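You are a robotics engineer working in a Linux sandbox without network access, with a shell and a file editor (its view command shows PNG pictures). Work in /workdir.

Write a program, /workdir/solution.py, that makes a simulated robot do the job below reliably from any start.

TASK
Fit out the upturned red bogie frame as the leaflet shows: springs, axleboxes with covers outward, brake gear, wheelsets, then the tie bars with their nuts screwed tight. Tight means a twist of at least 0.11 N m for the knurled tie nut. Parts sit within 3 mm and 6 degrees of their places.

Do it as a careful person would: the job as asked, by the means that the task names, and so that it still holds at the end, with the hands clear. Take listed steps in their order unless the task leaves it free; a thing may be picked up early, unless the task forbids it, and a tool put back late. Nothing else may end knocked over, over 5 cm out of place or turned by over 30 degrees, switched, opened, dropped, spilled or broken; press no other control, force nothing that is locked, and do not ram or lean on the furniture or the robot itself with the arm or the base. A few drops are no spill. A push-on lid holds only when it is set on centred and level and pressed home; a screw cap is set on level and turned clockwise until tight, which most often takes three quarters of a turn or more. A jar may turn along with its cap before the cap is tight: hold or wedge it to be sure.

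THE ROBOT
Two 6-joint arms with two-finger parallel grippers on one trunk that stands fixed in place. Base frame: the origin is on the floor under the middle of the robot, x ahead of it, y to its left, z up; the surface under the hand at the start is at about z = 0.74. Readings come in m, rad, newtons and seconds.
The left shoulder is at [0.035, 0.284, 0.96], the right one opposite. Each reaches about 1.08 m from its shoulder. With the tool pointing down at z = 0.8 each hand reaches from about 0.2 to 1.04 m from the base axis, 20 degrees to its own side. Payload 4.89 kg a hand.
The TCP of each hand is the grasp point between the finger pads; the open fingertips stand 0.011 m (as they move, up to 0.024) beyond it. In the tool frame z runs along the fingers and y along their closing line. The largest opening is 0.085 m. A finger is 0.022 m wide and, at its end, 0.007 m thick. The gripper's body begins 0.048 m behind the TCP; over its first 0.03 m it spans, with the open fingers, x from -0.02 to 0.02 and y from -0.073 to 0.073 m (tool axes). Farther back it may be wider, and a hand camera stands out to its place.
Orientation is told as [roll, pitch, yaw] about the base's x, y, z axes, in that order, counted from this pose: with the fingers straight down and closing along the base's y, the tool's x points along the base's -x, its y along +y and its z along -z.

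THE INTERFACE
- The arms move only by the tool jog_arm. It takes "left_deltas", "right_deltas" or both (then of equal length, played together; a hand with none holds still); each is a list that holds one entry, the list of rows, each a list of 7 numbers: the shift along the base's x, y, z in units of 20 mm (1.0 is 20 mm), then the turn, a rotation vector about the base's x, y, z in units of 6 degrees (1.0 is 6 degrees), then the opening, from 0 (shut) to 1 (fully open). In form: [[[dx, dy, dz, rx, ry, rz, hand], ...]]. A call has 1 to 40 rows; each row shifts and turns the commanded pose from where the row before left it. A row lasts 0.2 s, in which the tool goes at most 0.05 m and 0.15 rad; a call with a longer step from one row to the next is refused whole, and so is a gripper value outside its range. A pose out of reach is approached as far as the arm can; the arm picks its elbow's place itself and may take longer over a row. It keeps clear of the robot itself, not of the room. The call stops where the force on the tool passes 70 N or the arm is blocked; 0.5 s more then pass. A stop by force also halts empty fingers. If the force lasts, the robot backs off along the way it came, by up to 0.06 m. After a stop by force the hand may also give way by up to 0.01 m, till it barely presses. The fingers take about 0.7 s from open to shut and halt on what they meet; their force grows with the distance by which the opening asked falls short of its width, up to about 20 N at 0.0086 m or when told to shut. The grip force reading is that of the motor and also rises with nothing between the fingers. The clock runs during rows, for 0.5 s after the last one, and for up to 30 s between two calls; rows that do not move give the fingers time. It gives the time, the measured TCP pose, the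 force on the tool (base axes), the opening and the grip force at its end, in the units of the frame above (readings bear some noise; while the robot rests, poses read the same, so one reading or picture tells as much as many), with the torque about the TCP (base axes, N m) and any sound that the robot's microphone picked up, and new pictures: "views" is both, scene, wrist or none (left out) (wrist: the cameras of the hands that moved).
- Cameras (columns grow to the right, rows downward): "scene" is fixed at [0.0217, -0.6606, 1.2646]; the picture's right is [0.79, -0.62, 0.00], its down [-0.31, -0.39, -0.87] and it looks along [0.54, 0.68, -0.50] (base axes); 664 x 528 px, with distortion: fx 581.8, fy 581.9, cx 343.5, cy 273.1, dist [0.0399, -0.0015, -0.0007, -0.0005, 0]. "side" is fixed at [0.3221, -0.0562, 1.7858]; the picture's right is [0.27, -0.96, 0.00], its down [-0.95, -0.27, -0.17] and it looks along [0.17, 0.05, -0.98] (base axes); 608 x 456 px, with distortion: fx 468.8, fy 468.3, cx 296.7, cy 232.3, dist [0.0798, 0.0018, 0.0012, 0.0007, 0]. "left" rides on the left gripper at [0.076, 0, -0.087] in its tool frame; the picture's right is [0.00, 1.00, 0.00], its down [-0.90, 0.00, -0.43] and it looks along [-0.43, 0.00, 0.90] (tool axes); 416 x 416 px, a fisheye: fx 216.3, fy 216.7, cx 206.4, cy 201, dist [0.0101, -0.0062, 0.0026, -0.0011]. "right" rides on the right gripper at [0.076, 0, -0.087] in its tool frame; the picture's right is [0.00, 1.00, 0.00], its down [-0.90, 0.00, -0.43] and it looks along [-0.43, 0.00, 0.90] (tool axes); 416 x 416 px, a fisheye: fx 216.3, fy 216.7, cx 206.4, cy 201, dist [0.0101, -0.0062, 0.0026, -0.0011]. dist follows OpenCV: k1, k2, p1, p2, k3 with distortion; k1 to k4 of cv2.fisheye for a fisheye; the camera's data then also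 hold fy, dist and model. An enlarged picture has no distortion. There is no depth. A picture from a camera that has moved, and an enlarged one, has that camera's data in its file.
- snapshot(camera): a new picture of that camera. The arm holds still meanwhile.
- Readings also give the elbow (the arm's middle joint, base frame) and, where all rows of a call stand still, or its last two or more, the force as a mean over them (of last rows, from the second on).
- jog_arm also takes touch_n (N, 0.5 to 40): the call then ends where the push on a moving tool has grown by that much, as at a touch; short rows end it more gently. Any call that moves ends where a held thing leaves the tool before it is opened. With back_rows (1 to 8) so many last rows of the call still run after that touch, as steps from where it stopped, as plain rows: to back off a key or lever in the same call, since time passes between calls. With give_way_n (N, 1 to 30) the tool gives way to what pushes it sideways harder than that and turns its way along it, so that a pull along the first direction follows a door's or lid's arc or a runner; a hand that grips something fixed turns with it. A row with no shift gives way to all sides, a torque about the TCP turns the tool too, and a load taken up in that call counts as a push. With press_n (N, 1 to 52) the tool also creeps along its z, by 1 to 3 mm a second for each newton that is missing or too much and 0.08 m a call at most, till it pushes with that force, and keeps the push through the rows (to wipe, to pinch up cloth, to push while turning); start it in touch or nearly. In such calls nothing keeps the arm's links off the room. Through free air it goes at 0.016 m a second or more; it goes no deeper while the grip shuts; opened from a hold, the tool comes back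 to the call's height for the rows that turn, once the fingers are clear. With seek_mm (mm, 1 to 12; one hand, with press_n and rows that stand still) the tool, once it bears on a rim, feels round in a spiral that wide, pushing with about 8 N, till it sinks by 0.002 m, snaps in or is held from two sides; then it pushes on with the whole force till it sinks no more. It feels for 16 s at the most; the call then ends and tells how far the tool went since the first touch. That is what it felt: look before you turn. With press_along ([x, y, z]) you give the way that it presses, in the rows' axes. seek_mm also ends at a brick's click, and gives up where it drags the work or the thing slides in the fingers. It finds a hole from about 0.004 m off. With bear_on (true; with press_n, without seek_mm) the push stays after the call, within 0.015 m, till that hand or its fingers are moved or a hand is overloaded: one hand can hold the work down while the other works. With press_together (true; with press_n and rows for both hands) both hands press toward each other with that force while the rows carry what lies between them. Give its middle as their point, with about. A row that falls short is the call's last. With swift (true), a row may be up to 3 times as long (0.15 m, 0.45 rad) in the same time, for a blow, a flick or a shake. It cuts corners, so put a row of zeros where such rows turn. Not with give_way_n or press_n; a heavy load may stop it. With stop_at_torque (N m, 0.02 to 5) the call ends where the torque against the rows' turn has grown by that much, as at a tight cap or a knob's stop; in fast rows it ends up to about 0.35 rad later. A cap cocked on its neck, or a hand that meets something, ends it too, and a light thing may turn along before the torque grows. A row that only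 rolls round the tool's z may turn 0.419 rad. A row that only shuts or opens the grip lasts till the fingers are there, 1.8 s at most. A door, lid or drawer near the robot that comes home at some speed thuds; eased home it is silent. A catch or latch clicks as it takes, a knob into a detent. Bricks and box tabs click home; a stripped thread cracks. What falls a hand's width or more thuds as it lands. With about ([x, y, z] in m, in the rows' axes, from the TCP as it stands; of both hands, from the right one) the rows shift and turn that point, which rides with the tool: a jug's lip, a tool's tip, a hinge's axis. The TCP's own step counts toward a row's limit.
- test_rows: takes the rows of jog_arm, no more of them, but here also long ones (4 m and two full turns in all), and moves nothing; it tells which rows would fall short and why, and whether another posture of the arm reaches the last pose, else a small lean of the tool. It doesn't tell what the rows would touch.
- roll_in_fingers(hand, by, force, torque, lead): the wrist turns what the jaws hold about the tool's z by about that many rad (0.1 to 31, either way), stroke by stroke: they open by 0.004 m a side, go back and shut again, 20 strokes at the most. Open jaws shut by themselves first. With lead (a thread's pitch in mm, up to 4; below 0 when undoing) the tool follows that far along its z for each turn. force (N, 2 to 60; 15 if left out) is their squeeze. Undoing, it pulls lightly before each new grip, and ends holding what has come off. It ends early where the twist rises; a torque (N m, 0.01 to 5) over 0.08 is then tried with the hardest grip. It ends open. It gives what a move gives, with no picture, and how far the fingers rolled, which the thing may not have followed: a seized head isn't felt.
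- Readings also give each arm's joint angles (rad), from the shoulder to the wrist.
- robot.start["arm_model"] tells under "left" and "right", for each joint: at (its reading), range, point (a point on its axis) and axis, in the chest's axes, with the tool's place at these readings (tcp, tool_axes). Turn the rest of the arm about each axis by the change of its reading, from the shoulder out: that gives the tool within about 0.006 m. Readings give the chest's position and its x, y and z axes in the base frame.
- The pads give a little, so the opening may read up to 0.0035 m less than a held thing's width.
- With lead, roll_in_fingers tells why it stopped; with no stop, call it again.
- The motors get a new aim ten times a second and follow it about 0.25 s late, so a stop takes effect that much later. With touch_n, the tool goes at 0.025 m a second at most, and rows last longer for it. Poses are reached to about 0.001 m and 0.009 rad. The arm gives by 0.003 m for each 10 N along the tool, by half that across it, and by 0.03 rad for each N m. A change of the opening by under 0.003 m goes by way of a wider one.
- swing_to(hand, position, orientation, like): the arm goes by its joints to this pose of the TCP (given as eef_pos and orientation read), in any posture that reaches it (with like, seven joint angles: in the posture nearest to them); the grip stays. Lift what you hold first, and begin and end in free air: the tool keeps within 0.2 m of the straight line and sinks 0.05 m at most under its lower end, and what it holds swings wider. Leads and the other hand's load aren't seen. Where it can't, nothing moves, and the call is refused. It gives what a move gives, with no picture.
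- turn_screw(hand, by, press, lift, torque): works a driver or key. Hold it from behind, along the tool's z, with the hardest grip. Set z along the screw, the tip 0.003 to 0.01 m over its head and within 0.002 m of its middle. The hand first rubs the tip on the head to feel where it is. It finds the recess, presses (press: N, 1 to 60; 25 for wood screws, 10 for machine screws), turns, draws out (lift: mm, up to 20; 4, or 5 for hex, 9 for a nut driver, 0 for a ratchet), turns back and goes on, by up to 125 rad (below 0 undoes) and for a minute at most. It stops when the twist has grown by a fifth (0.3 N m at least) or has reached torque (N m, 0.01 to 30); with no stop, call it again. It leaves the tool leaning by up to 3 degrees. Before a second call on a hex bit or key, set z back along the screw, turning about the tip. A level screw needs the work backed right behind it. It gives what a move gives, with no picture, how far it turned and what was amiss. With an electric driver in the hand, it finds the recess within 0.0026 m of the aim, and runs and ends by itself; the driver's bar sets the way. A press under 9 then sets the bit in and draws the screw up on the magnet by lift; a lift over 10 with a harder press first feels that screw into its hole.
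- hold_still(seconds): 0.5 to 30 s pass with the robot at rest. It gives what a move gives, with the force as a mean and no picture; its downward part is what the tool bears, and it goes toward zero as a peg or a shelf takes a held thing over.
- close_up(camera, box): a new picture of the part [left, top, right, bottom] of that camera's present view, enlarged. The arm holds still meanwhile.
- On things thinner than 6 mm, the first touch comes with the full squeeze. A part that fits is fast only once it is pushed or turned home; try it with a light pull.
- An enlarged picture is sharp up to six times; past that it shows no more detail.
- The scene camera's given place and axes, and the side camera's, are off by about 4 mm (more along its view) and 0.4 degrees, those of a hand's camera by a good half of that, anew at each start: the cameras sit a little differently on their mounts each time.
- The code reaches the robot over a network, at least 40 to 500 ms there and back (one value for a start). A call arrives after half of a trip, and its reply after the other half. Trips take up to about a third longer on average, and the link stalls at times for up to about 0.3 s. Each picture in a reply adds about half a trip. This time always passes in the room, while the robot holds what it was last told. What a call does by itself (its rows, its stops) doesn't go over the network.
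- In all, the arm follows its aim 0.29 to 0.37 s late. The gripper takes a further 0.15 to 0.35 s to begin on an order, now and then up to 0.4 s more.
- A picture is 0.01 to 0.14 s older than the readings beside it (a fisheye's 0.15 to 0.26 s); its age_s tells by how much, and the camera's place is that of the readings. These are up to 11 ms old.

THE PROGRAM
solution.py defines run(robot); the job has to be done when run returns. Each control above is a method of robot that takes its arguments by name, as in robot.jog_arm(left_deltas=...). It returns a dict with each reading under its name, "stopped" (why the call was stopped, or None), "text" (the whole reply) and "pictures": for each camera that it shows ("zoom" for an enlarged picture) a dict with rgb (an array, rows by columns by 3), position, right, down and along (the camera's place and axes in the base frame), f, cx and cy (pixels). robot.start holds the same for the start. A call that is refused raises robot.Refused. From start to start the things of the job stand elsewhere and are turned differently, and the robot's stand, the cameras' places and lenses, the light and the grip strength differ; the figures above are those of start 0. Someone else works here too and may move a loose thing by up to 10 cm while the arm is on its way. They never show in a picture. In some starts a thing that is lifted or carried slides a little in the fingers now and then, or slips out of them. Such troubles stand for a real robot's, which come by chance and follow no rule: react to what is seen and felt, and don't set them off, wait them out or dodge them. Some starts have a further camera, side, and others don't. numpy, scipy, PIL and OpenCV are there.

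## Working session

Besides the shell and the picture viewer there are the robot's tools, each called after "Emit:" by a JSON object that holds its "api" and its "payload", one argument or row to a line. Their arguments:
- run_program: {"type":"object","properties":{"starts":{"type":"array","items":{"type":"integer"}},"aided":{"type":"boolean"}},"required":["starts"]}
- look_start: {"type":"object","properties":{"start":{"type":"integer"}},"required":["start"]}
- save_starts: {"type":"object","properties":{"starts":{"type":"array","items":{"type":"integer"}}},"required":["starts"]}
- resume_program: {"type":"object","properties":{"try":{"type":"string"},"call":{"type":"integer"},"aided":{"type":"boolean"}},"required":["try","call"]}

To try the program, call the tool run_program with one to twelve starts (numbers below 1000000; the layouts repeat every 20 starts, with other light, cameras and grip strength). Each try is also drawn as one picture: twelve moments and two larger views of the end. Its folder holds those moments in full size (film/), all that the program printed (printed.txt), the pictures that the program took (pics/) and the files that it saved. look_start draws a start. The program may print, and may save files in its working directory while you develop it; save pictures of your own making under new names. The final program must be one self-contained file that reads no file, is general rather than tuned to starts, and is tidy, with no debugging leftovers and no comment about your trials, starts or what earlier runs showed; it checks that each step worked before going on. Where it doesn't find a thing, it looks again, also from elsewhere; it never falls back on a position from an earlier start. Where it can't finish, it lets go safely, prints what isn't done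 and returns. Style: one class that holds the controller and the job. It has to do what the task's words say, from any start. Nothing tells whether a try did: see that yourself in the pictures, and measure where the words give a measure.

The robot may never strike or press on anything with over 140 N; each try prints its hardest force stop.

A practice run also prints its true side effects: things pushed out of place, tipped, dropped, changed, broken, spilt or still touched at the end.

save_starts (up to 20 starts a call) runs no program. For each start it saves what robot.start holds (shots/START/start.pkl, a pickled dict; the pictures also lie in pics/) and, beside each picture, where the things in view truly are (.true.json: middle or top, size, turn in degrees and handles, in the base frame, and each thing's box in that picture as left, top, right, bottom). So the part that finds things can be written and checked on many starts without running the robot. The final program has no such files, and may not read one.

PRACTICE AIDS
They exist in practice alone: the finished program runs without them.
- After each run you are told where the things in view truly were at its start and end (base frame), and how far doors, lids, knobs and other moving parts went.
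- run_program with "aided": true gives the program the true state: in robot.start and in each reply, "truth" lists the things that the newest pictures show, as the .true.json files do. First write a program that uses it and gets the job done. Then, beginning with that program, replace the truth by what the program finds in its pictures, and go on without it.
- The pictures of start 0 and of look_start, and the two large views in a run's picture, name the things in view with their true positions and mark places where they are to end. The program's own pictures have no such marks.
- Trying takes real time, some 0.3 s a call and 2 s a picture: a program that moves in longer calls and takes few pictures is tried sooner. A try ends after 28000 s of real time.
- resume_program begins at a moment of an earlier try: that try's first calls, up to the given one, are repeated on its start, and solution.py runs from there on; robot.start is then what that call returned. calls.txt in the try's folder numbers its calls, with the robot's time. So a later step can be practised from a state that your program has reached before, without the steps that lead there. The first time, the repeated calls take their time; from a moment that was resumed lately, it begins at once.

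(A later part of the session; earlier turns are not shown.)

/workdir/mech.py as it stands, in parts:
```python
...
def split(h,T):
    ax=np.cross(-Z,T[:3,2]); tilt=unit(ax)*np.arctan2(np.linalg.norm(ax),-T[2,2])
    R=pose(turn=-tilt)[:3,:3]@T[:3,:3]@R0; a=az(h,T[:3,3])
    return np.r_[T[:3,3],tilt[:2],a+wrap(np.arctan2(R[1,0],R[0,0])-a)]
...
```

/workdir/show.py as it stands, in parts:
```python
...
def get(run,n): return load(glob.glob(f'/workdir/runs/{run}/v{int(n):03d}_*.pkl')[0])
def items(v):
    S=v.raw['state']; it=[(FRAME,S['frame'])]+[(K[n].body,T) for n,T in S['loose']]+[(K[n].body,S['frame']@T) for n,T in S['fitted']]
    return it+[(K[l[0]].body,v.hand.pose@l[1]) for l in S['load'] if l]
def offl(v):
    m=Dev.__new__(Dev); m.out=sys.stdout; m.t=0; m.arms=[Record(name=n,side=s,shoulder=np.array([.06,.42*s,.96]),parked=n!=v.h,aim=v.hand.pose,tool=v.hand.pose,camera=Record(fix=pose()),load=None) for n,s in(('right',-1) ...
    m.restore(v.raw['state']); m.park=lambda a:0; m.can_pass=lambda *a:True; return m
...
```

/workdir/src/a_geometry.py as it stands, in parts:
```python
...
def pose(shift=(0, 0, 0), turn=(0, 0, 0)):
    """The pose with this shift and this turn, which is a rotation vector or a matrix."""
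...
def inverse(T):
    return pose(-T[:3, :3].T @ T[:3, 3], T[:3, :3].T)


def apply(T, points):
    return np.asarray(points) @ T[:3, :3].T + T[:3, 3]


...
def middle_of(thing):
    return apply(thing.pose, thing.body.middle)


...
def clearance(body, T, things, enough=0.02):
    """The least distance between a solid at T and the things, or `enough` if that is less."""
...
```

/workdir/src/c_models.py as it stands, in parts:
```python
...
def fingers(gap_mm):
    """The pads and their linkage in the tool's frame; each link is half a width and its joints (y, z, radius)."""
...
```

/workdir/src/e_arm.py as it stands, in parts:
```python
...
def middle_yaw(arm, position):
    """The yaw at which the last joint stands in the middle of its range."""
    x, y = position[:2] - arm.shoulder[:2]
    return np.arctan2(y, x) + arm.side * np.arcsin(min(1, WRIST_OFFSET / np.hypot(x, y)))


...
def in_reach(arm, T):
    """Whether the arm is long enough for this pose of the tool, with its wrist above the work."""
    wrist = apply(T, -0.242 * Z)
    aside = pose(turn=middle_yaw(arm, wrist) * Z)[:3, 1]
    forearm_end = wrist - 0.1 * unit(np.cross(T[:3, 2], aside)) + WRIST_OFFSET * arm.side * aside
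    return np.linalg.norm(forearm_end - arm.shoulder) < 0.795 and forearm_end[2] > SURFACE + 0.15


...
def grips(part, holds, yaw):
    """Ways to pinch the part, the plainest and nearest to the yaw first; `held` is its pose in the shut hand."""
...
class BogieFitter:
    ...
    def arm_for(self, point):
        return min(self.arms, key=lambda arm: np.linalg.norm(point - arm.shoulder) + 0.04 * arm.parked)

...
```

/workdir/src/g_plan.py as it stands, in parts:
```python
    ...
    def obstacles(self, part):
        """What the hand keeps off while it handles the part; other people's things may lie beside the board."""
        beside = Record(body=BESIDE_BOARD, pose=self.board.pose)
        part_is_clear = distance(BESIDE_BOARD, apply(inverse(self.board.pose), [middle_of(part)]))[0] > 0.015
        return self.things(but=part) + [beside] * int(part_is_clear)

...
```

Emit:
{"api": "run_program", "payload": {
  "starts": [66,73,69,70,61,64,71,72,74,75,76,79]
}}

```text
start 66: the program ran to its end; ended at 2319 s after 943 calls; force stops 0; side effects: none; picture: runs/013_start66/film.png
truly, at the start (base frame, m): bogie frame middle [0.555, -0.05, 0.791], turned -90.0 degrees; yellow coil spring middle [0.418, -0.26, 0.749], turned -157.0 degrees; bronze axlebox middle [0.745, -0.37, 0.759], turned -129.0 degrees; yellow coil spring middle [0.446, 0.034, 0.758], turned -87.0 degrees; bronze axlebox middle [0.648, -0.419, 0.759], turned 139.0 degrees; yellow coil spring middle [0.416, -0.009, 0.749], turned -128.0 degrees; bronze axlebox middle [0.671, -0.353, 0.759], turned 178.0 degrees; yellow coil spring middle [0.42, -0.388, 0.749], turned 116.0 degrees; bronze axlebox middle [0.588, -0.26, 0.759], turned -77.0 degrees; wheelset middle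 [0.55, 0.264, 0.78], turned -90.0 degrees; tie bar middle [0.673, -0.017, 0.757], turned -93.0 degrees; blue brake beam middle [0.65, 0.24, 0.761], turned -173.0 degrees; wheelset middle [0.55, 0.164, 0.78], turned -90.0 degrees; tie bar middle [0.726, -0.082, 0.757], turned 88.0 degrees; blue brake beam middle [0.725, 0.233, 0.761], turned 17.0 degrees; brass brake link middle [0.678, -0.178, 0.754], turned -54.0 degrees
truly, at the end (base frame, m): bogie frame middle [0.555, -0.05, 0.791], turned -90.0 degrees; yellow coil spring middle [0.491, 0.005, 0.784], turned -67.0 degrees; bronze axlebox middle [0.489, 0.005, 0.803], turned -90.0 degrees; yellow coil spring middle [0.49, -0.106, 0.784], turned -158.0 degrees; bronze axlebox middle [0.621, 0.005, 0.803], turned 90.0 degrees; yellow coil spring middle [0.619, 0.004, 0.784], turned -23.0 degrees; bronze axlebox middle [0.49, -0.106, 0.803], turned -90.0 degrees; yellow coil spring middle [0.619, -0.106, 0.784], turned -156.0 degrees; bronze axlebox middle [0.621, -0.106, 0.803], turned 90.0 degrees; wheelset middle [0.555, 0.004, 0.808], turned -90.0 degrees; tie bar middle [0.618, -0.05, 0.823], turned -90.0 degrees; blue brake beam middle [0.555, -0.068, 0.809], turned -90.0 degrees; wheelset middle [0.555, -0.106, 0.808], turned -90.0 degrees; tie bar middle [0.491, -0.051, 0.823], turned 90.0 degrees; blue brake beam middle [0.555, -0.033, 0.809], turned 90.0 degrees; brass brake link middle [0.555, -0.051, 0.814], turned -90.0 degrees
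259 Trying again: the spring slipped out.
1258 Trying again: the nut is no longer where it was.
1581 Trying again: the nut slipped out.
1785 Trying again: the nut didn't come tight.
fitted 19

start 73: the program ran to its end; ended at 745 s after 354 calls; force stops 0; side effects: none; picture: runs/013_start73/film.png
truly, at the start (base frame, m): bogie frame middle [0.626, 0.043, 0.791], turned 87.0 degrees; yellow coil spring middle [0.55, -0.199, 0.758], turned 130.0 degrees; bronze axlebox middle [0.634, -0.332, 0.759], turned 11.0 degrees; yellow coil spring middle [0.586, -0.282, 0.758], turned 97.0 degrees; bronze axlebox middle [0.559, -0.369, 0.75], turned -33.0 degrees; yellow coil spring middle [0.527, -0.31, 0.749], turned 107.0 degrees; bronze axlebox middle [0.716, -0.231, 0.759], turned 14.0 degrees; yellow coil spring middle [0.724, -0.31, 0.758], turned -111.0 degrees; bronze axlebox middle [0.521, -0.132, 0.754], turned -117.0 degrees; wheelset middle [0.65, 0.364, 0.78], turned -90.0 degrees; tie bar middle [0.792, 0.05, 0.757], turned -90.0 degrees; blue brake beam middle [0.826, 0.235, 0.761], turned -99.0 degrees; wheelset middle [0.65, 0.264, 0.78], turned -90.0 degrees; tie bar middle [0.904, 0.003, 0.748], turned 91.0 degrees; blue brake beam middle [0.821, 0.332, 0.761], turned -27.0 degrees; brass brake link middle [0.872, -0.297, 0.752], turned -138.0 degrees
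truly, at the end (base frame, m): bogie frame middle [0.626, 0.043, 0.791], turned 87.0 degrees; yellow coil spring middle [0.56, -0.008, 0.784], turned -158.0 degrees; bronze axlebox middle [0.695, 0.094, 0.803], turned 87.0 degrees; yellow coil spring middle [0.693, 0.094, 0.784], turned 179.0 degrees; bronze axlebox middle [0.559, -0.369, 0.75], turned -33.0 degrees; yellow coil spring middle [0.565, 0.101, 0.784], turned 19.0 degrees; bronze axlebox middle [0.558, -0.008, 0.803], turned -93.0 degrees; yellow coil spring middle [0.687, -0.015, 0.784], turned -26.0 degrees; bronze axlebox middle [0.689, -0.015, 0.803], turned 87.0 degrees; wheelset middle [0.65, 0.364, 0.78], turned -90.0 degrees; tie bar middle [0.792, 0.05, 0.757], turned -90.0 degrees; blue brake beam middle [0.826, 0.235, 0.761], turned -99.0 degrees; wheelset middle [0.65, 0.264, 0.78], turned -90.0 degrees; tie bar middle [0.904, 0.003, 0.748], turned 91.0 degrees; blue brake beam middle [0.821, 0.332, 0.761], turned -27.0 degrees; brass brake link middle [0.872, -0.297, 0.752], turned -138.0 degrees
547 Trying again: the axlebox can't be gripped where it lies.
586 Trying again: the axlebox can't be gripped where it lies.
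625 Trying again: the axlebox can't be gripped where it lies.
665 Trying again: the axlebox can't be gripped where it lies.
704 Trying again: the axlebox can't be gripped where it lies.
744 Trying again: the axlebox can't be gripped where it lies.

start 69: the program ran to its end; ended at 1950 s after 771 calls; force stops 0; side effects: none; picture: runs/013_start69/film.png
truly, at the start (base frame, m): bogie frame middle [0.57, -0.03, 0.791], turned 83.0 degrees; yellow coil spring middle [0.476, -0.234, 0.749], turned -26.0 degrees; bronze axlebox middle [0.469, -0.294, 0.754], turned -118.0 degrees; yellow coil spring middle [0.492, -0.427, 0.749], turned -156.0 degrees; bronze axlebox middle [0.791, -0.338, 0.759], turned 54.0 degrees; yellow coil spring middle [0.851, -0.187, 0.749], turned -79.0 degrees; bronze axlebox middle [0.577, -0.386, 0.759], turned 69.0 degrees; yellow coil spring middle [0.617, -0.249, 0.758], turned 130.0 degrees; bronze axlebox middle [0.578, -0.315, 0.759], turned 98.0 degrees; wheelset middle [0.6, 0.314, 0.78], turned -90.0 degrees; tie bar middle [0.742, 0.0, 0.757], turned -90.0 degrees; blue brake beam middle [0.798, 0.142, 0.761], turned 91.0 degrees; wheelset middle [0.6, 0.214, 0.78], turned -90.0 degrees; tie bar middle [0.788, 0.0, 0.757], turned -90.0 degrees; blue brake beam middle [0.734, 0.251, 0.761], turned -23.0 degrees; brass brake link middle [0.777, -0.244, 0.754], turned 21.0 degrees
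truly, at the end (base frame, m): bogie frame middle [0.57, -0.03, 0.791], turned 83.0 degrees; yellow coil spring middle [0.5, -0.076, 0.784], turned 62.0 degrees; bronze axlebox middle [0.628, -0.093, 0.803], turned 83.0 degrees; yellow coil spring middle [0.627, -0.093, 0.784], turned -166.0 degrees; bronze axlebox middle [0.513, 0.032, 0.803], turned -97.0 degrees; yellow coil spring middle [0.514, 0.033, 0.784], turned -2.0 degrees; bronze axlebox middle [0.642, 0.016, 0.803], turned 83.0 degrees; yellow coil spring middle [0.641, 0.016, 0.784], turned 61.0 degrees; bronze axlebox middle [0.498, -0.076, 0.803], turned -97.0 degrees; wheelset middle [0.577, 0.024, 0.808], turned -97.0 degrees; tie bar middle [0.635, -0.037, 0.823], turned -97.0 degrees; blue brake beam middle [0.573, -0.013, 0.809], turned 83.0 degrees; wheelset middle [0.563, -0.085, 0.808], turned -97.0 degrees; tie bar middle [0.507, -0.022, 0.823], turned -97.0 degrees; blue brake beam middle [0.568, -0.047, 0.809], turned -97.0 degrees; brass brake link middle [0.57, -0.03, 0.814], turned 83.0 degrees
192 Trying again: the spring is no longer where it was.
fitted 19

start 70: the program ran to its end; ended at 2353 s after 973 calls; force stops 0; side effects: none; picture: runs/013_start70/film.png
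truly, at the start (base frame, m): bogie frame middle [0.622, -0.021, 0.791], turned -88.0 degrees; yellow coil spring middle [0.621, -0.431, 0.749], turned 85.0 degrees; bronze axlebox middle [0.652, -0.331, 0.759], turned 59.0 degrees; yellow coil spring middle [0.554, -0.218, 0.758], turned -59.0 degrees; bronze axlebox middle [0.834, -0.165, 0.759], turned -158.0 degrees; yellow coil spring middle [0.86, -0.373, 0.758], turned 2.0 degrees; bronze axlebox middle [0.864, -0.263, 0.759], turned 105.0 degrees; yellow coil spring middle [0.738, -0.321, 0.758], turned -172.0 degrees; bronze axlebox middle [0.776, -0.425, 0.751], turned -24.0 degrees; wheelset middle [0.65, 0.314, 0.78], turned -90.0 degrees; tie bar middle [0.792, 0.0, 0.757], turned -90.0 degrees; blue brake beam middle [0.894, 0.096, 0.748], turned 7.0 degrees; wheelset middle [0.65, 0.214, 0.78], turned -90.0 degrees; tie bar middle [0.838, 0.0, 0.757], turned -90.0 degrees; blue brake beam middle [0.706, 0.405, 0.761], turned -42.0 degrees; brass brake link middle [0.587, -0.389, 0.754], turned -40.0 degrees
truly, at the end (base frame, m): bogie frame middle [0.622, -0.021, 0.791], turned -88.0 degrees; yellow coil spring middle [0.688, -0.074, 0.784], turned 90.0 degrees; bronze axlebox middle [0.559, -0.077, 0.803], turned -88.0 degrees; yellow coil spring middle [0.56, -0.078, 0.784], turned -153.0 degrees; bronze axlebox middle [0.689, -0.074, 0.803], turned 91.0 degrees; yellow coil spring middle [0.556, 0.032, 0.784], turned -75.0 degrees; bronze axlebox middle [0.686, 0.036, 0.803], turned 92.0 degrees; yellow coil spring middle [0.684, 0.035, 0.784], turned 157.0 degrees; bronze axlebox middle [0.554, 0.032, 0.803], turned -88.0 degrees; wheelset middle [0.621, 0.034, 0.808], turned -88.0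 degrees; tie bar middle [0.686, -0.018, 0.823], turned -88.0 degrees; blue brake beam middle [0.622, -0.038, 0.809], turned -88.0 degrees; wheelset middle [0.624, -0.076, 0.808], turned -88.0 degrees; tie bar middle [0.558, -0.023, 0.823], turned -88.0 degrees; blue brake beam middle [0.621, -0.003, 0.809], turned 92.0 degrees; brass brake link middle [0.622, -0.02, 0.814], turned -88.0 degrees
242 Trying again: the spring is no longer where it was.
1867 Trying again: the nut can't be brought into a grip for fitting.
fitted 19

start 61: the program ran to its end; ended at 1109 s after 641 calls; force stops 0; side effects: none; picture: runs/013_start61/film.png
truly, at the start (base frame, m): bogie frame middle [0.563, 0.121, 0.791], turned -84.0 degrees; yellow coil spring middle [0.583, -0.205, 0.758], turned -23.0 degrees; bronze axlebox middle [0.552, -0.293, 0.759], turned -45.0 degrees; yellow coil spring middle [0.713, -0.093, 0.758], turned -105.0 degrees; bronze axlebox middle [0.738, -0.265, 0.759], turned 20.0 degrees; yellow coil spring middle [0.438, -0.339, 0.749], turned 127.0 degrees; bronze axlebox middle [0.475, -0.153, 0.759], turned -33.0 degrees; yellow coil spring middle [0.615, -0.27, 0.758], turned 132.0 degrees; bronze axlebox middle [0.472, -0.297, 0.759], turned -6.0 degrees; wheelset middle [0.55, 0.414, 0.78], turned -90.0 degrees; tie bar middle [0.692, 0.1, 0.757], turned -90.0 degrees; blue brake beam middle [0.764, 0.25, 0.761], turned 33.0 degrees; wheelset middle [0.55, 0.314, 0.78], turned -90.0 degrees; tie bar middle [0.783, -0.017, 0.754], turned 99.0 degrees; blue brake beam middle [0.742, 0.427, 0.761], turned -92.0 degrees; brass brake link middle [0.745, -0.219, 0.754], turned 162.0 degrees
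truly, at the end (base frame, m): bogie frame middle [0.563, 0.121, 0.791], turned -84.0 degrees; yellow coil spring middle [0.621, 0.183, 0.784], turned -107.0 degrees; bronze axlebox middle [0.492, 0.168, 0.803], turned -84.0 degrees; yellow coil spring middle [0.505, 0.06, 0.784], turned -18.0 degrees; bronze axlebox middle [0.504, 0.06, 0.803], turned -84.0 degrees; yellow coil spring middle [0.493, 0.168, 0.784], turned 138.0 degrees; bronze axlebox middle [0.634, 0.073, 0.803], turned 96.0 degrees; yellow coil spring middle [0.633, 0.074, 0.784], turned 43.0 degrees; bronze axlebox middle [0.623, 0.183, 0.803], turned 96.0 degrees; wheelset middle [0.558, 0.175, 0.808], turned -84.0 degrees; tie bar middle [0.627, 0.128, 0.823], turned -84.0 degrees; blue brake beam middle [0.561, 0.139, 0.809], turned 96.0 degrees; wheelset middle [0.569, 0.067, 0.808], turned -84.0 degrees; tie bar middle [0.811, -0.016, 0.747], turned 96.0 degrees; blue brake beam middle [0.565, 0.104, 0.809], turned -84.0 degrees; brass brake link middle [0.563, 0.122, 0.814], turned 96.0 degrees
585 Trying again: the fingers met something by the brake beam.
776 Trying again: the brake link isn't seen in its place.
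963 Trying again: the tie bar slipped out.
1028 Trying again: the fingers met something by the tie bar.
1079 Trying again: the tie bar is no longer where it was.
1108 Trying again: the tie bar can't be gripped where it lies.

start 64: the program ran to its end; ended at 2273 s after 805 calls; force stops 0; side effects: none; picture: runs/013_start64/film.png
truly, at the start (base frame, m): bogie frame middle [0.605, 0.05, 0.791], turned -90.0 degrees; yellow coil spring middle [0.577, -0.152, 0.758], turned -54.0 degrees; bronze axlebox middle [0.637, -0.292, 0.759], turned -99.0 degrees; yellow coil spring middle [0.486, -0.3, 0.758], turned -61.0 degrees; bronze axlebox middle [0.504, -0.145, 0.759], turned 135.0 degrees; yellow coil spring middle [0.492, -0.195, 0.758], turned 112.0 degrees; bronze axlebox middle [0.691, -0.358, 0.756], turned 23.0 degrees; yellow coil spring middle [0.716, -0.138, 0.758], turned 33.0 degrees; bronze axlebox middle [0.515, -0.366, 0.755], turned -117.0 degrees; wheelset middle [0.6, 0.364, 0.78], turned -90.0 degrees; tie bar middle [0.749, 0.098, 0.757], turned -92.0 degrees; blue brake beam middle [0.714, 0.305, 0.761], turned 0.0 degrees; wheelset middle [0.6, 0.264, 0.78], turned -90.0 degrees; tie bar middle [0.841, 0.284, 0.748], turned -86.0 degrees; blue brake beam middle [0.762, 0.305, 0.761], turned 0.0 degrees; brass brake link middle [0.799, -0.104, 0.754], turned -156.0 degrees
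truly, at the end (base frame, m): bogie frame middle [0.605, 0.05, 0.791], turned -90.0 degrees; yellow coil spring middle [0.669, -0.006, 0.784], turned 24.0 degrees; bronze axlebox middle [0.671, 0.104, 0.803], turned 90.0 degrees; yellow coil spring middle [0.542, 0.105, 0.784], turned -22.0 degrees; bronze axlebox middle [0.54, -0.006, 0.803], turned -90.0 degrees; yellow coil spring middle [0.67, 0.104, 0.784], turned -155.0 degrees; bronze axlebox middle [0.54, 0.105, 0.803], turned -90.0 degrees; yellow coil spring middle [0.541, -0.006, 0.784], turned 112.0 degrees; bronze axlebox middle [0.671, -0.005, 0.803], turned 90.0 degrees; wheelset middle [0.606, 0.104, 0.808], turned -90.0 degrees; tie bar middle [0.67, 0.051, 0.823], turned -90.0 degrees; blue brake beam middle [0.605, 0.033, 0.809], turned -90.0 degrees; wheelset middle [0.606, -0.006, 0.808], turned -90.0 degrees; tie bar middle [0.542, 0.05, 0.823], turned -90.0 degrees; blue brake beam middle [0.605, 0.067, 0.809], turned 90.0 degrees; brass brake link middle [0.605, 0.05, 0.814], turned -90.0 degrees
164 Trying again: the spring slipped out.
517 Trying again: the axlebox is no longer where it was.
795 Trying again: the fingers didn't shut squarely on the axlebox.
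fitted 19

start 71: the program ran to its end; ended at 1964 s after 763 calls; force stops 0; side effects: none; picture: runs/013_start71/film.png
truly, at the start (base frame, m): bogie frame middle [0.505, 0.1, 0.791], turned -90.0 degrees; yellow coil spring middle [0.432, -0.319, 0.746], turned 177.0 degrees; bronze axlebox middle [0.394, -0.119, 0.759], turned -66.0 degrees; yellow coil spring middle [0.654, -0.249, 0.758], turned 179.0 degrees; bronze axlebox middle [0.681, -0.091, 0.759], turned 67.0 degrees; yellow coil spring middle [0.59, -0.189, 0.758], turned -68.0 degrees; bronze axlebox middle [0.543, -0.189, 0.759], turned -77.0 degrees; yellow coil spring middle [0.669, -0.284, 0.758], turned -29.0 degrees; bronze axlebox middle [0.71, -0.19, 0.759], turned 45.0 degrees; wheelset middle [0.5, 0.414, 0.78], turned -90.0 degrees; tie bar middle [0.73, 0.178, 0.748], turned 87.0 degrees; blue brake beam middle [0.614, 0.355, 0.761], turned 0.0 degrees; wheelset middle [0.5, 0.314, 0.78], turned -90.0 degrees; tie bar middle [0.638, 0.129, 0.757], turned 76.0 degrees; blue brake beam middle [0.666, 0.441, 0.761], turned -15.0 degrees; brass brake link middle [0.374, -0.198, 0.751], turned 161.0 degrees
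truly, at the end (base frame, m): bogie frame middle [0.505, 0.1, 0.791], turned -90.0 degrees; yellow coil spring middle [0.568, 0.155, 0.784], turned -17.0 degrees; bronze axlebox middle [0.571, 0.045, 0.803], turned 90.0 degrees; yellow coil spring middle [0.569, 0.045, 0.784], turned 115.0 degrees; bronze axlebox middle [0.439, 0.045, 0.803], turned -90.0 degrees; yellow coil spring middle [0.442, 0.045, 0.784], turned 8.0 degrees; bronze axlebox middle [0.44, 0.155, 0.803], turned -90.0 degrees; yellow coil spring middle [0.442, 0.155, 0.784], turned 58.0 degrees; bronze axlebox middle [0.571, 0.155, 0.803], turned 90.0 degrees; wheelset middle [0.506, 0.156, 0.808], turned -90.0 degrees; tie bar middle [0.441, 0.1, 0.823], turned 90.0 degrees; blue brake beam middle [0.506, 0.083, 0.809], turned -90.0 degrees; wheelset middle [0.505, 0.046, 0.808], turned -90.0 degrees; tie bar middle [0.57, 0.1, 0.823], turned 90.0 degrees; blue brake beam middle [0.506, 0.117, 0.809], turned 90.0 degrees; brass brake link middle [0.506, 0.101, 0.814], turned 90.0 degrees
332 Trying again: the spring is no longer where it was.
fitted 19

start 72: the program ran to its end; ended at 824 s after 399 calls; force stops 0; side effects: none; picture: runs/013_start72/film.png
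truly, at the start (base frame, m): bogie frame middle [0.655, 0.0, 0.791], turned -90.0 degrees; yellow coil spring middle [0.806, -0.255, 0.758], turned 153.0 degrees; bronze axlebox middle [0.749, -0.379, 0.759], turned -18.0 degrees; yellow coil spring middle [0.705, -0.162, 0.758], turned 76.0 degrees; bronze axlebox middle [0.841, -0.314, 0.759], turned -175.0 degrees; yellow coil spring middle [0.512, -0.142, 0.746], turned -89.0 degrees; bronze axlebox middle [0.74, -0.433, 0.75], turned 133.0 degrees; yellow coil spring middle [0.512, -0.052, 0.746], turned -90.0 degrees; bronze axlebox middle [0.54, -0.31, 0.759], turned 0.0 degrees; wheelset middle [0.65, 0.314, 0.78], turned -90.0 degrees; tie bar middle [0.792, 0.0, 0.757], turned -90.0 degrees; blue brake beam middle [0.764, 0.255, 0.761], turned 0.0 degrees; wheelset middle [0.65, 0.214, 0.78], turned -90.0 degrees; tie bar middle [0.838, 0.0, 0.757], turned -90.0 degrees; blue brake beam middle [0.844, 0.268, 0.761], turned 12.0 degrees; brass brake link middle [0.53, -0.098, 0.753], turned 174.0 degrees
truly, at the end (base frame, m): bogie frame middle [0.655, 0.0, 0.791], turned -90.0 degrees; yellow coil spring middle [0.719, -0.055, 0.784], turned -122.0 degrees; bronze axlebox middle [0.721, 0.055, 0.803], turned 90.0 degrees; yellow coil spring middle [0.591, -0.054, 0.784], turned 96.0 degrees; bronze axlebox middle [0.589, -0.055, 0.803], turned -90.0 degrees; yellow coil spring middle [0.591, 0.055, 0.784], turned 68.0 degrees; bronze axlebox middle [0.74, -0.433, 0.75], turned 133.0 degrees; yellow coil spring middle [0.719, 0.055, 0.784], turned 67.0 degrees; bronze axlebox middle [0.721, -0.055, 0.803], turned 90.0 degrees; wheelset middle [0.65, 0.314, 0.78], turned -90.0 degrees; tie bar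 middle [0.792, 0.0, 0.757], turned -90.0 degrees; blue brake beam middle [0.764, 0.255, 0.761], turned 0.0 degrees; wheelset middle [0.65, 0.214, 0.78], turned -90.0 degrees; tie bar middle [0.838, 0.0, 0.757], turned -90.0 degrees; blue brake beam middle [0.844, 0.268, 0.761], turned 12.0 degrees; brass brake link middle [0.53, -0.098, 0.753], turned 174.0 degrees
614 Trying again: the axlebox can't be gripped where it lies.
655 Trying again: the axlebox can't be gripped where it lies.
695 Trying again: the axlebox can't be gripped where it lies.
738 Trying again: the axlebox can't be gripped where it lies.
782 Trying again: the axlebox can't be gripped where it lies.
824 Trying again: the axlebox can't be gripped where it lies.

start 74: the program ran to its end; ended at 2019 s after 787 calls; force stops 0; side effects: none; picture: runs/013_start74/film.png
truly, at the start (base frame, m): bogie frame middle [0.605, 0.0, 0.791], turned -90.0 degrees; yellow coil spring middle [0.499, 0.102, 0.758], turned 72.0 degrees; bronze axlebox middle [0.467, -0.27, 0.75], turned -87.0 degrees; yellow coil spring middle [0.712, -0.131, 0.758], turned 66.0 degrees; bronze axlebox middle [0.574, -0.423, 0.75], turned -168.0 degrees; yellow coil spring middle [0.732, -0.377, 0.758], turned -106.0 degrees; bronze axlebox middle [0.662, -0.264, 0.759], turned 119.0 degrees; yellow coil spring middle [0.508, -0.358, 0.758], turned -57.0 degrees; bronze axlebox middle [0.663, -0.349, 0.759], turned -65.0 degrees; wheelset middle [0.6, 0.314, 0.78], turned -90.0 degrees; tie bar middle [0.742, 0.0, 0.757], turned -90.0 degrees; blue brake beam middle [0.597, 0.396, 0.761], turned -121.0 degrees; wheelset middle [0.6, 0.214, 0.78], turned -90.0 degrees; tie bar middle [0.788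, 0.0, 0.757], turned -90.0 degrees; blue brake beam middle [0.805, 0.216, 0.761], turned -29.0 degrees; brass brake link middle [0.59, -0.298, 0.754], turned -52.0 degrees
truly, at the end (base frame, m): bogie frame middle [0.605, 0.0, 0.791], turned -90.0 degrees; yellow coil spring middle [0.669, 0.055, 0.784], turned 12.0 degrees; bronze axlebox middle [0.67, -0.055, 0.803], turned 90.0 degrees; yellow coil spring middle [0.541, -0.056, 0.784], turned 144.0 degrees; bronze axlebox middle [0.539, 0.055, 0.803], turned -90.0 degrees; yellow coil spring middle [0.669, -0.055, 0.784], turned 169.0 degrees; bronze axlebox middle [0.539, -0.055, 0.803], turned -90.0 degrees; yellow coil spring middle [0.541, 0.056, 0.784], turned -134.0 degrees; bronze axlebox middle [0.67, 0.055, 0.803], turned 90.0 degrees; wheelset middle [0.606, 0.054, 0.808], turned -90.0 degrees; tie bar middle [0.67, 0.0, 0.823], turned -90.0 degrees; blue brake beam middle [0.605, 0.017, 0.809], turned 90.0 degrees; wheelset middle [0.606, -0.056, 0.808], turned -90.0 degrees; tie bar middle [0.541, -0.001, 0.823], turned -90.0 degrees; blue brake beam middle [0.605, -0.017, 0.809], turned -89.0 degrees; brass brake link middle [0.605, 0.001, 0.814], turned -90.0 degrees
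856 Trying again: the brake link isn't seen in its place.
fitted 19

start 75: the program ran to its end; ended at 2362 s after 954 calls; force stops 0; side effects: none; picture: runs/013_start75/film.png
truly, at the start (base frame, m): bogie frame middle [0.555, 0.05, 0.791], turned -90.0 degrees; yellow coil spring middle [0.656, -0.381, 0.749], turned 33.0 degrees; bronze axlebox middle [0.445, -0.222, 0.759], turned -67.0 degrees; yellow coil spring middle [0.788, -0.297, 0.746], turned -93.0 degrees; bronze axlebox middle [0.706, -0.26, 0.759], turned -104.0 degrees; yellow coil spring middle [0.702, -0.33, 0.758], turned -148.0 degrees; bronze axlebox middle [0.574, -0.384, 0.75], turned -117.0 degrees; yellow coil spring middle [0.409, -0.081, 0.749], turned -84.0 degrees; bronze axlebox middle [0.448, -0.376, 0.751], turned -163.0 degrees; wheelset middle [0.55, 0.364, 0.78], turned -90.0 degrees; tie bar middle [0.692, 0.05, 0.757], turned -90.0 degrees; blue brake beam middle [0.427, 0.205, 0.759], turned -16.0 degrees; wheelset middle [0.55, 0.264, 0.78], turned -90.0 degrees; tie bar middle [0.738, 0.05, 0.757], turned -90.0 degrees; blue brake beam middle [0.715, 0.384, 0.761], turned 157.0 degrees; brass brake link middle [0.446, -0.301, 0.754], turned -28.0 degrees
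truly, at the end (base frame, m): bogie frame middle [0.555, 0.05, 0.791], turned -90.0 degrees; yellow coil spring middle [0.619, -0.005, 0.784], turned 36.0 degrees; bronze axlebox middle [0.621, -0.005, 0.803], turned 90.0 degrees; yellow coil spring middle [0.491, 0.105, 0.784], turned 141.0 degrees; bronze axlebox middle [0.489, -0.005, 0.803], turned -90.0 degrees; yellow coil spring middle [0.619, 0.105, 0.784], turned -63.0 degrees; bronze axlebox middle [0.62, 0.105, 0.803], turned 90.0 degrees; yellow coil spring middle [0.491, -0.004, 0.784], turned -4.0 degrees; bronze axlebox middle [0.489, 0.105, 0.803], turned -90.0 degrees; wheelset middle [0.555, 0.105, 0.808], turned -90.0 degrees; tie bar middle [0.619, 0.051, 0.823], turned -90.0 degrees; blue brake beam middle [0.555, 0.033, 0.809], turned -90.0 degrees; wheelset middle [0.555, -0.006, 0.808], turned -90.0 degrees; tie bar middle [0.491, 0.051, 0.823], turned -90.0 degrees; blue brake beam middle [0.554, 0.068, 0.809], turned 90.0 degrees; brass brake link middle [0.554, 0.05, 0.814], turned -90.0 degrees
787 Trying again: the axlebox is no longer where it was.
2086 Trying again: the nut didn't come tight.
fitted 19

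start 76: the program ran to its end; ended at 2039 s after 769 calls; force stops 0; side effects: none; picture: runs/013_start76/film.png
truly, at the start (base frame, m): bogie frame middle [0.605, 0.05, 0.791], turned -90.0 degrees; yellow coil spring middle [0.459, -0.084, 0.749], turned 162.0 degrees; bronze axlebox middle [0.632, -0.126, 0.759], turned 125.0 degrees; yellow coil spring middle [0.828, -0.242, 0.749], turned 32.0 degrees; bronze axlebox middle [0.49, 0.031, 0.759], turned 117.0 degrees; yellow coil spring middle [0.518, -0.114, 0.758], turned 154.0 degrees; bronze axlebox middle [0.713, -0.337, 0.759], turned 127.0 degrees; yellow coil spring middle [0.514, -0.218, 0.758], turned 48.0 degrees; bronze axlebox middle [0.738, -0.158, 0.759], turned 168.0 degrees; wheelset middle [0.6, 0.364, 0.78], turned -90.0 degrees; tie bar middle [0.718, 0.015, 0.757], turned -90.0 degrees; blue brake beam middle [0.757, 0.216, 0.761], turned -79.0 degrees; wheelset middle [0.6, 0.264, 0.78], turned -90.0 degrees; tie bar middle [0.788, 0.05, 0.757], turned -90.0 degrees; blue brake beam middle [0.79, 0.309, 0.761], turned 83.0 degrees; brass brake link middle [0.792, -0.348, 0.754], turned -100.0 degrees
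truly, at the end (base frame, m): bogie frame middle [0.605, 0.05, 0.791], turned -90.0 degrees; yellow coil spring middle [0.54, -0.005, 0.784], turned -126.0 degrees; bronze axlebox middle [0.539, -0.005, 0.803], turned -90.0 degrees; yellow coil spring middle [0.669, -0.006, 0.784], turned 114.0 degrees; bronze axlebox middle [0.67, -0.005, 0.803], turned 90.0 degrees; yellow coil spring middle [0.668, 0.105, 0.784], turned -127.0 degrees; bronze axlebox middle [0.539, 0.105, 0.803], turned -90.0 degrees; yellow coil spring middle [0.541, 0.105, 0.784], turned 131.0 degrees; bronze axlebox middle [0.671, 0.105, 0.803], turned 90.0 degrees; wheelset middle [0.605, 0.105, 0.808], turned -90.0 degrees; tie bar middle [0.669, 0.051, 0.823], turned -90.0 degrees; blue brake beam middle [0.605, 0.032, 0.809], turned -90.0 degrees; wheelset middle [0.604, -0.005, 0.808], turned -90.0 degrees; tie bar middle [0.54, 0.05, 0.823], turned -90.0 degrees; blue brake beam middle [0.605, 0.067, 0.809], turned 90.0 degrees; brass brake link middle [0.604, 0.049, 0.814], turned -90.0 degrees
225 Trying again: the spring is no longer where it was.
fitted 19

start 79: the program ran to its end; ended at 2466 s after 988 calls; force stops 0; side effects: none; picture: runs/013_start79/film.png
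truly, at the start (base frame, m): bogie frame middle [0.455, 0.1, 0.791], turned -90.0 degrees; yellow coil spring middle [0.323, -0.139, 0.749], turned 14.0 degrees; bronze axlebox middle [0.654, -0.087, 0.759], turned 65.0 degrees; yellow coil spring middle [0.453, -0.182, 0.758], turned 42.0 degrees; bronze axlebox middle [0.607, -0.243, 0.759], turned 12.0 degrees; yellow coil spring middle [0.369, -0.083, 0.758], turned 94.0 degrees; bronze axlebox middle [0.378, -0.261, 0.759], turned -18.0 degrees; yellow coil spring middle [0.459, -0.32, 0.749], turned -176.0 degrees; bronze axlebox middle [0.55, -0.263, 0.759], turned -137.0 degrees; wheelset middle [0.45, 0.414, 0.78], turned -90.0 degrees; tie bar middle [0.703, 0.137, 0.748], turned 90.0 degrees; blue brake beam middle [0.606, 0.179, 0.761], turned 2.0 degrees; wheelset middle [0.45, 0.314, 0.78], turned -90.0 degrees; tie bar middle [0.638, 0.1, 0.757], turned -90.0 degrees; blue brake beam middle [0.656, 0.411, 0.761], turned -47.0 degrees; brass brake link middle [0.594, 0.065, 0.754], turned 26.0 degrees
truly, at the end (base frame, m): bogie frame middle [0.455, 0.1, 0.791], turned -90.0 degrees; yellow coil spring middle [0.52, 0.155, 0.784], turned -68.0 degrees; bronze axlebox middle [0.521, 0.045, 0.803], turned 90.0 degrees; yellow coil spring middle [0.391, 0.155, 0.784], turned 113.0 degrees; bronze axlebox middle [0.39, 0.046, 0.803], turned -90.0 degrees; yellow coil spring middle [0.392, 0.045, 0.784], turned 156.0 degrees; bronze axlebox middle [0.52, 0.155, 0.803], turned 90.0 degrees; yellow coil spring middle [0.519, 0.046, 0.784], turned 174.0 degrees; bronze axlebox middle [0.39, 0.155, 0.803], turned -90.0 degrees; wheelset middle [0.456, 0.154, 0.808], turned -90.0 degrees; tie bar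 middle [0.391, 0.101, 0.823], turned 90.0 degrees; blue brake beam middle [0.455, 0.083, 0.809], turned -90.0 degrees; wheelset middle [0.455, 0.045, 0.808], turned -90.0 degrees; tie bar middle [0.519, 0.1, 0.823], turned -90.0 degrees; blue brake beam middle [0.455, 0.117, 0.809], turned 90.0 degrees; brass brake link middle [0.455, 0.099, 0.814], turned 90.0 degrees
1692 Trying again: no nut was found.
1838 Trying again: no nut was found.
1999 Trying again: no nut was found.
2135 Trying again: no nut was found.
2306 Trying again: no nut was found.
2466 Trying again: no nut was found.
```

```bash
cd /workdir && cp -r src old/src_013 && cat lg.py show.py crop.py | head -60; python lg.py 013_start73 480 590 | cut -c1-220; python lg.py 013_start72 560 660 | cut -c1-220
```

```text
# lg.py run t0 t1 [m]: log lines between times (m: with moves)
import sys,re
pics=[]
for l in open(f'runs/{sys.argv[1]}/log.txt'):
    try: t=float(l[:7].split()[0])
    except: continue
    if not float(sys.argv[2])<=t<=float(sys.argv[3]): continue
    if ' pic v' in l: pics.append(re.search(r'v(\d+)',l)[1]); continue
    if ' mv ' in l and (len(sys.argv)<5 or 'look_from' in l or '>s' in l and sys.argv[4]!='s'): continue
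    l=re.sub(r'array\(|\)| +(?=[,\]])|(?<=\[) +','',l.strip()); l=re.sub(r'-0\.(?=[ ,\]])','0',l); l=re.sub(' +',' ',l)
    print(('v'+pics[0]+('-'+pics[-1])*(len(pics)>1)+' ' if pics else '')+l[:220]); pics=[]
# show.py run cols scale n1 n2 ... [-o]: montage of saved views, -o overlays the state
from dev import *
K={k.name:k for k in KINDS}
def get(run,n): return load(glob.glob(f'/workdir/runs/{run}/v{int(n):03d}_*.pkl')[0])
def items(v):
    S=v.raw['state']; it=[(FRAME,S['frame'])]+[(K[n].body,T) for n,T in S['loose']]+[(K[n].body,S['frame']@T) for n,T in S['fitted']]
    return it+[(K[l[0]].body,v.hand.pose@l[1]) for l in S['load'] if l]
def offl(v):
    m=Dev.__new__(Dev); m.out=sys.stdout; m.t=0; m.arms=[Record(name=n,side=s,shoulder=np.array([.06,.42*s,.96]),parked=n!=v.h,aim=v.hand.pose,tool=v.hand.pose,camera=Record(fix=pose()),load=None) for n,s in(('right',-1),('left',1))]
    m.restore(v.raw['state']); m.park=lambda a:0; m.can_pass=lambda *a:True; return m
if __name__=='__main__':
    a=[x for x in sys.argv[1:] if x!='-o']; ims=[]; run=a[0]; L=[]
    for n in a[3:]:
        if '_' in n: run=n; continue
        v=get(run,n); it=items(v) if '-o' in sys.argv else []; k=max(1,float(a[2]))
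        im=overlay(v,[],k)
        for i,(b,T) in enumerate(it):
            P,A=edges_in(v,b,T,[Record(body=c,pose=U) for j,(c,U) in enumerate(it) if j!=i])
            for u in (project(v,apply(T,P))+.5)*k-.5: cv2.circle(im,tuple(int(x) for x in (u*16).round()),8,(0,255,0),-1,cv2.LINE_AA,4)
        ims.append(im); L.append(run[9:]+' '+os.path.basename(v.name)[1:-4])
    montage(ims,int(a[1]),'tmp/a.png',min(1,float(a[2])),L)
# crop.py cols half_mm run n...: tight crops round each picture's target
from show import *
ims=[];L=[]
for n in sys.argv[3:]:
    if '_' in n: run=n; continue
    v=get(run,n); c=project(v,v.raw['target']); r=float(sys.argv[2])*MM*v.f/np.linalg.norm(v.raw['target']-v.given[:3,3]); k=110/r
    ims.append(cv2.warpAffine((255*(v.rgb[...,::-1]/255)**.8).astype(np.uint8),np.array([[k,0,110-k*c[0]],[0,k,110-k*c[1]]]),(220,220),flags=cv2.INTER_CUBIC)); L.append(run[9:]+' '+n)
montage(ims,int(sys.argv[1]),'tmp/a.png',1,L)
v057-058 484.3 stands True q0.72 [0.1 -0.4] -0.03
484.3 SEAT axlebox True q0.78 [0 -0.4 0.1] tilt 0.9 cpu 57
v059-060 493.1 ident axlebox q0.70 [634.5 -332.6 759.7] tilt 0
493.1 plan axlebox ('right', [0, 0, 0.19], [0, 0, 1.52], [0., -0.5, 20.1], 'gap 39 margin 7.0' cpu 0.0
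v061 507.0 pregrasp axlebox q0.79 [0 -0.4 0.] [0. 0 0.2]
v062 511.4 held axlebox q0.73 [0 0 1.3] [0. 0 0]
511.4 stands True q0.65 [-0.2 0.1] -0.01
525.6 DEPTH axlebox 0 -0.5
v063-064 537.2 stands True q0.70 [-0.5 0.2] 0.05
537.2 SEAT axlebox True q0.78 [0.3 0.2 0.1] tilt 0.3 cpu 59
v065-066 547.0 ident axlebox q0.77 [558.5 -369.3 750.3] tilt 0
547.0 plan axlebox None cpu 0.7
547.0 plan axlebox None cpu 1.9
547.0 plan axlebox None cpu 1.8
547.0 plan axlebox None cpu 0.4
547.0 plan axlebox None cpu 0.5
547.0 plan axlebox None cpu 0.4
547.0 plan axlebox None cpu 0.4
547.0 plan axlebox None cpu 0.4
547.0 plan axlebox None cpu 0.4
547.0 plan axlebox None cpu 0.4
547.0 !! Trying again: the axlebox can't be gripped where it lies.
v067-068 566.9 ident axlebox q0.74 [558.6 -369.5 750.2] tilt 0
v069-070 576.9 stands True q0.76 [0.1 -0.2] 0.02
576.9 SEAT axlebox False q0.32 [0.5 0.4 0.6] tilt 0.4 cpu 71
v071-072 586.5 ident axlebox q0.75 [558.5 -369.4 750.2] tilt 0
586.5 plan axlebox None cpu 0.6
586.5 plan axlebox None cpu 1.7
586.5 plan axlebox None cpu 1.7
586.5 plan axlebox None cpu 0.4
586.5 plan axlebox None cpu 0.4
586.5 plan axlebox None cpu 0.4
586.5 plan axlebox None cpu 0.4
586.5 plan axlebox None cpu 0.4
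586.5 plan axlebox None cpu 0.4
586.5 plan axlebox None cpu 0.4
586.5 !! Trying again: the axlebox can't be gripped where it lies.
v074-075 568.6 ident axlebox q0.77 [741.1 -432.7 749.8] tilt 0
568.6 plan axlebox None cpu 0.7
568.6 plan axlebox None cpu 1.7
568.6 plan axlebox None cpu 1.7
568.6 plan axlebox None cpu 0.4
568.6 plan axlebox None cpu 0.4
568.6 plan axlebox None cpu 0.4
568.6 plan axlebox None cpu 0.4
568.6 plan axlebox None cpu 0.4
568.6 plan axlebox None cpu 0.4
568.6 plan axlebox None cpu 0.4
v076-077 584.9 ident nut q0.85 [642.8 -417.5 745.9] tilt 0
584.9 plan nut ('right', [0., 0., -1.44], [0., 0, -1.36], [6., 0., 20.4], 'gap 31 margin 7.0' cpu 0.3
v078 594.4 pregrasp nut q0.82 [-0.2 0.2 0] [0. 0. 0.]
v079-080 614.5 ident axlebox q0.75 [740.9 -432.5 749.9] tilt 0
614.5 plan axlebox None cpu 0.7
614.5 plan axlebox None cpu 1.8
614.5 plan axlebox None cpu 1.7
614.5 plan axlebox None cpu 0.4
614.5 plan axlebox None cpu 0.4
614.5 plan axlebox None cpu 0.4
614.5 plan axlebox None cpu 0.4
614.5 plan axlebox None cpu 0.4
614.5 plan axlebox None cpu 0.4
614.5 plan axlebox None cpu 0.4
614.5 !! Trying again: the axlebox can't be gripped where it lies.
v081-082 636.3 ident axlebox q0.75 [741. -432.6 750.] tilt 0
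v083-084 645.6 stands True q0.67 [-0.3 0.] 0.02
645.6 SEAT axlebox False q0.25 [1.2 0.2 9.8] tilt 0.7 cpu 115
v085-086 654.7 ident axlebox q0.75 [740.9 -432.8 749.7] tilt 0
654.7 plan axlebox None cpu 0.7
654.7 plan axlebox None cpu 1.6
654.7 plan axlebox None cpu 1.5
654.7 plan axlebox None cpu 0.3
654.7 plan axlebox None cpu 0.3
654.7 plan axlebox None cpu 0.3
654.7 plan axlebox None cpu 0.3
654.7 plan axlebox None cpu 0.4
654.7 plan axlebox None cpu 0.3
654.7 plan axlebox None cpu 0.3
654.7 !! Trying again: the axlebox can't be gripped where it lies.
```

View /workdir/runs/013_start73/film.png

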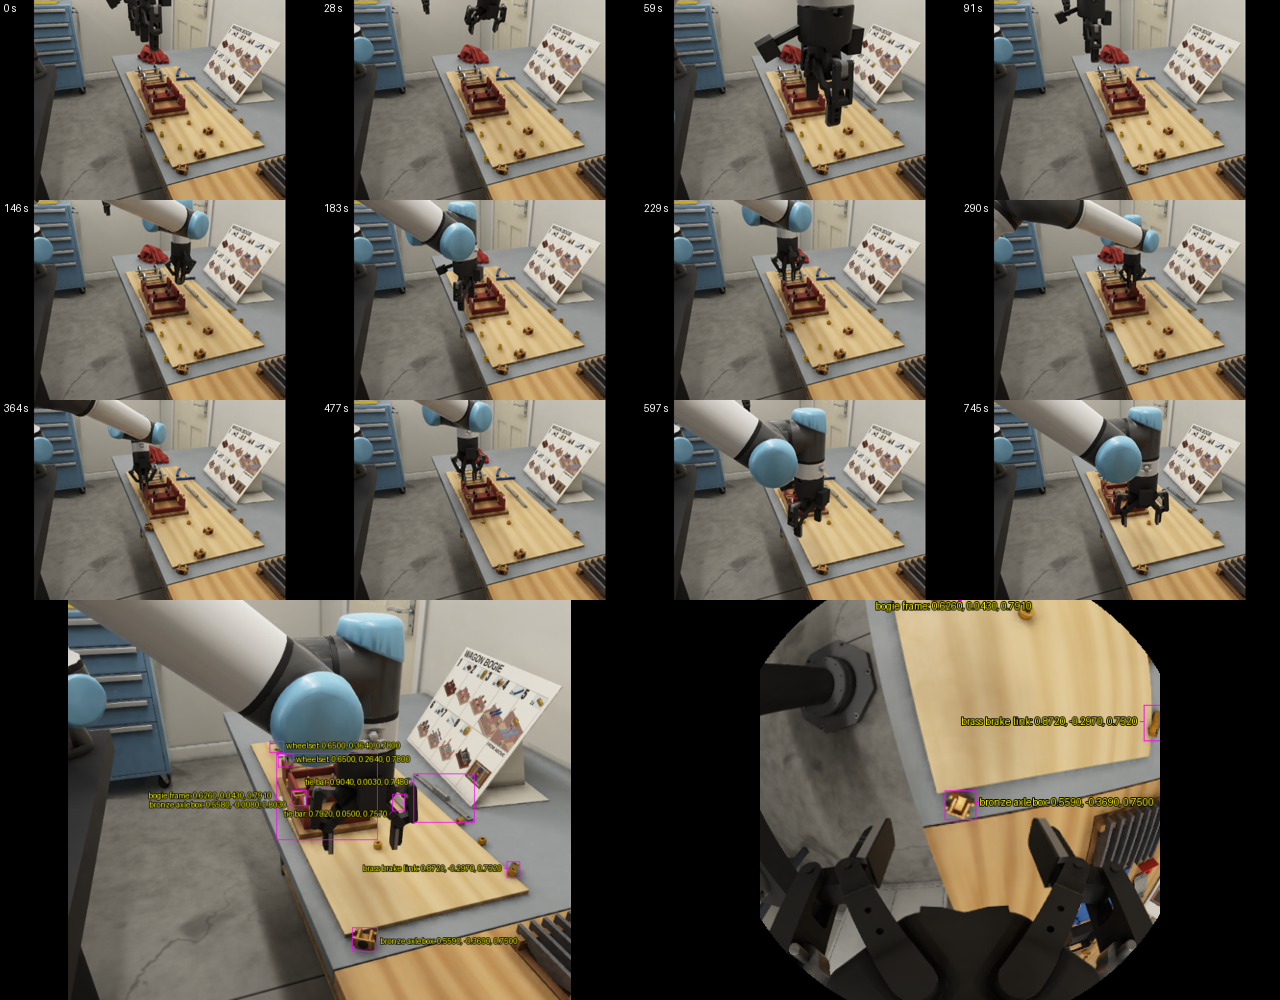

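```bash
cd /workdir && cat > t19.py <<'E'
from show import *
import collections
for run,n,name in [a.split(':') for a in sys.argv[1:]]:
    v=get(run,n); m=offl(v)
    part=min([p for p in m.loose if name in p.kind.name],key=lambda p:np.linalg.norm(middle_of(p)-v.raw['target']))
    print(run,fmt(inverse(m.board.pose)@part.pose), [ (p.kind.name,(middle_of(p)*1e3).round()) for p in m.loose if np.linalg.norm(middle_of(p)-middle_of(part))<.15])
    arm=m.arm_for(middle_of(part)); things=m.obstacles(part); C=collections.Counter()
    for g in grips(part,part.kind.holds,middle_yaw(arm,middle_of(part))):
        T=g.tool; why=[]
        if not in_reach(arm,T): why.append('reach')
        if clearance(fingers(round(g.gap/MM)),T,[part],MM)<=0: why.append('own')
        for b,bn in (fingers(round(g.gap/MM)),'f'),(fingers(round(g.width/MM)),'f'),(HOUSING,'h'):
            if apply(T,b.corners)[:,2].min()<m.board.pose[2,3]+MM: why.append('table')
            if clearance(b,T,[m.board],MM)<MM: why.append('board')
            for t in things:
                if clearance(b,T,[t],g.margin)<g.margin: why.append(bn+('beside' if t.body is BESIDE_BOARD else 'leaf' if t.body is LEAFLET else getattr(getattr(t,'kind',0),'name','x')))
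        C[tuple(sorted(set(why)))]+=1
    print(sorted(C.items(),key=lambda e:len(e[0]))[:14])
E
python t19.py 013_start73:71:axle 013_start72:85:axle
```

```text
013_start73 [-140.1 -418.2    0.1] [ -0.   -0.  146.6] [('axlebox', array([ 559., -369.,  750.]))]
[(('fbeside',), 109), (('board',), 112), (('table',), 6), (('board', 'fbeside'), 183), (('fbeside', 'table'), 226), (('board', 'table'), 394), (('fbeside', 'hbeside'), 6), (('board', 'reach'), 3), (('board', 'fbeside', 'table'), 184), (('board', 'fbeside', 'hbeside'), 9), (('board', 'reach', 'table'), 63), (('fbeside', 'hbeside', 'table'), 115), (('fbeside', 'reach', 'table'), 6), (('board', 'fbeside', 'hbeside', 'table'), 144)]
013_start72 [  39.  -433.7   -0.2] [ -0.   -0.  -46.9] [('nut', array([ 860., -361.,  746.])), ('nut', array([ 885., -425.,  746.])), ('nut', array([ 671., -360.,  755.])), ('axlebox', array([ 741., -433.,  750.]))]
[(('fbeside',), 367), (('fbeside', 'table'), 578), (('fbeside', 'hbeside'), 9), (('reach', 'table'), 1), (('board', 'table'), 2), (('board', 'fbeside', 'table'), 232), (('fbeside', 'hbeside', 'table'), 203), (('fbeside', 'reach', 'table'), 47), (('board', 'reach', 'table'), 15), (('board', 'fbeside', 'reach', 'table'), 60), (('fbeside', 'hbeside', 'reach', 'table'), 90), (('board', 'fbeside', 'hnut', 'table'), 13), (('board', 'fbeside', 'hnut', 'reach', 'table'), 3)]
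```

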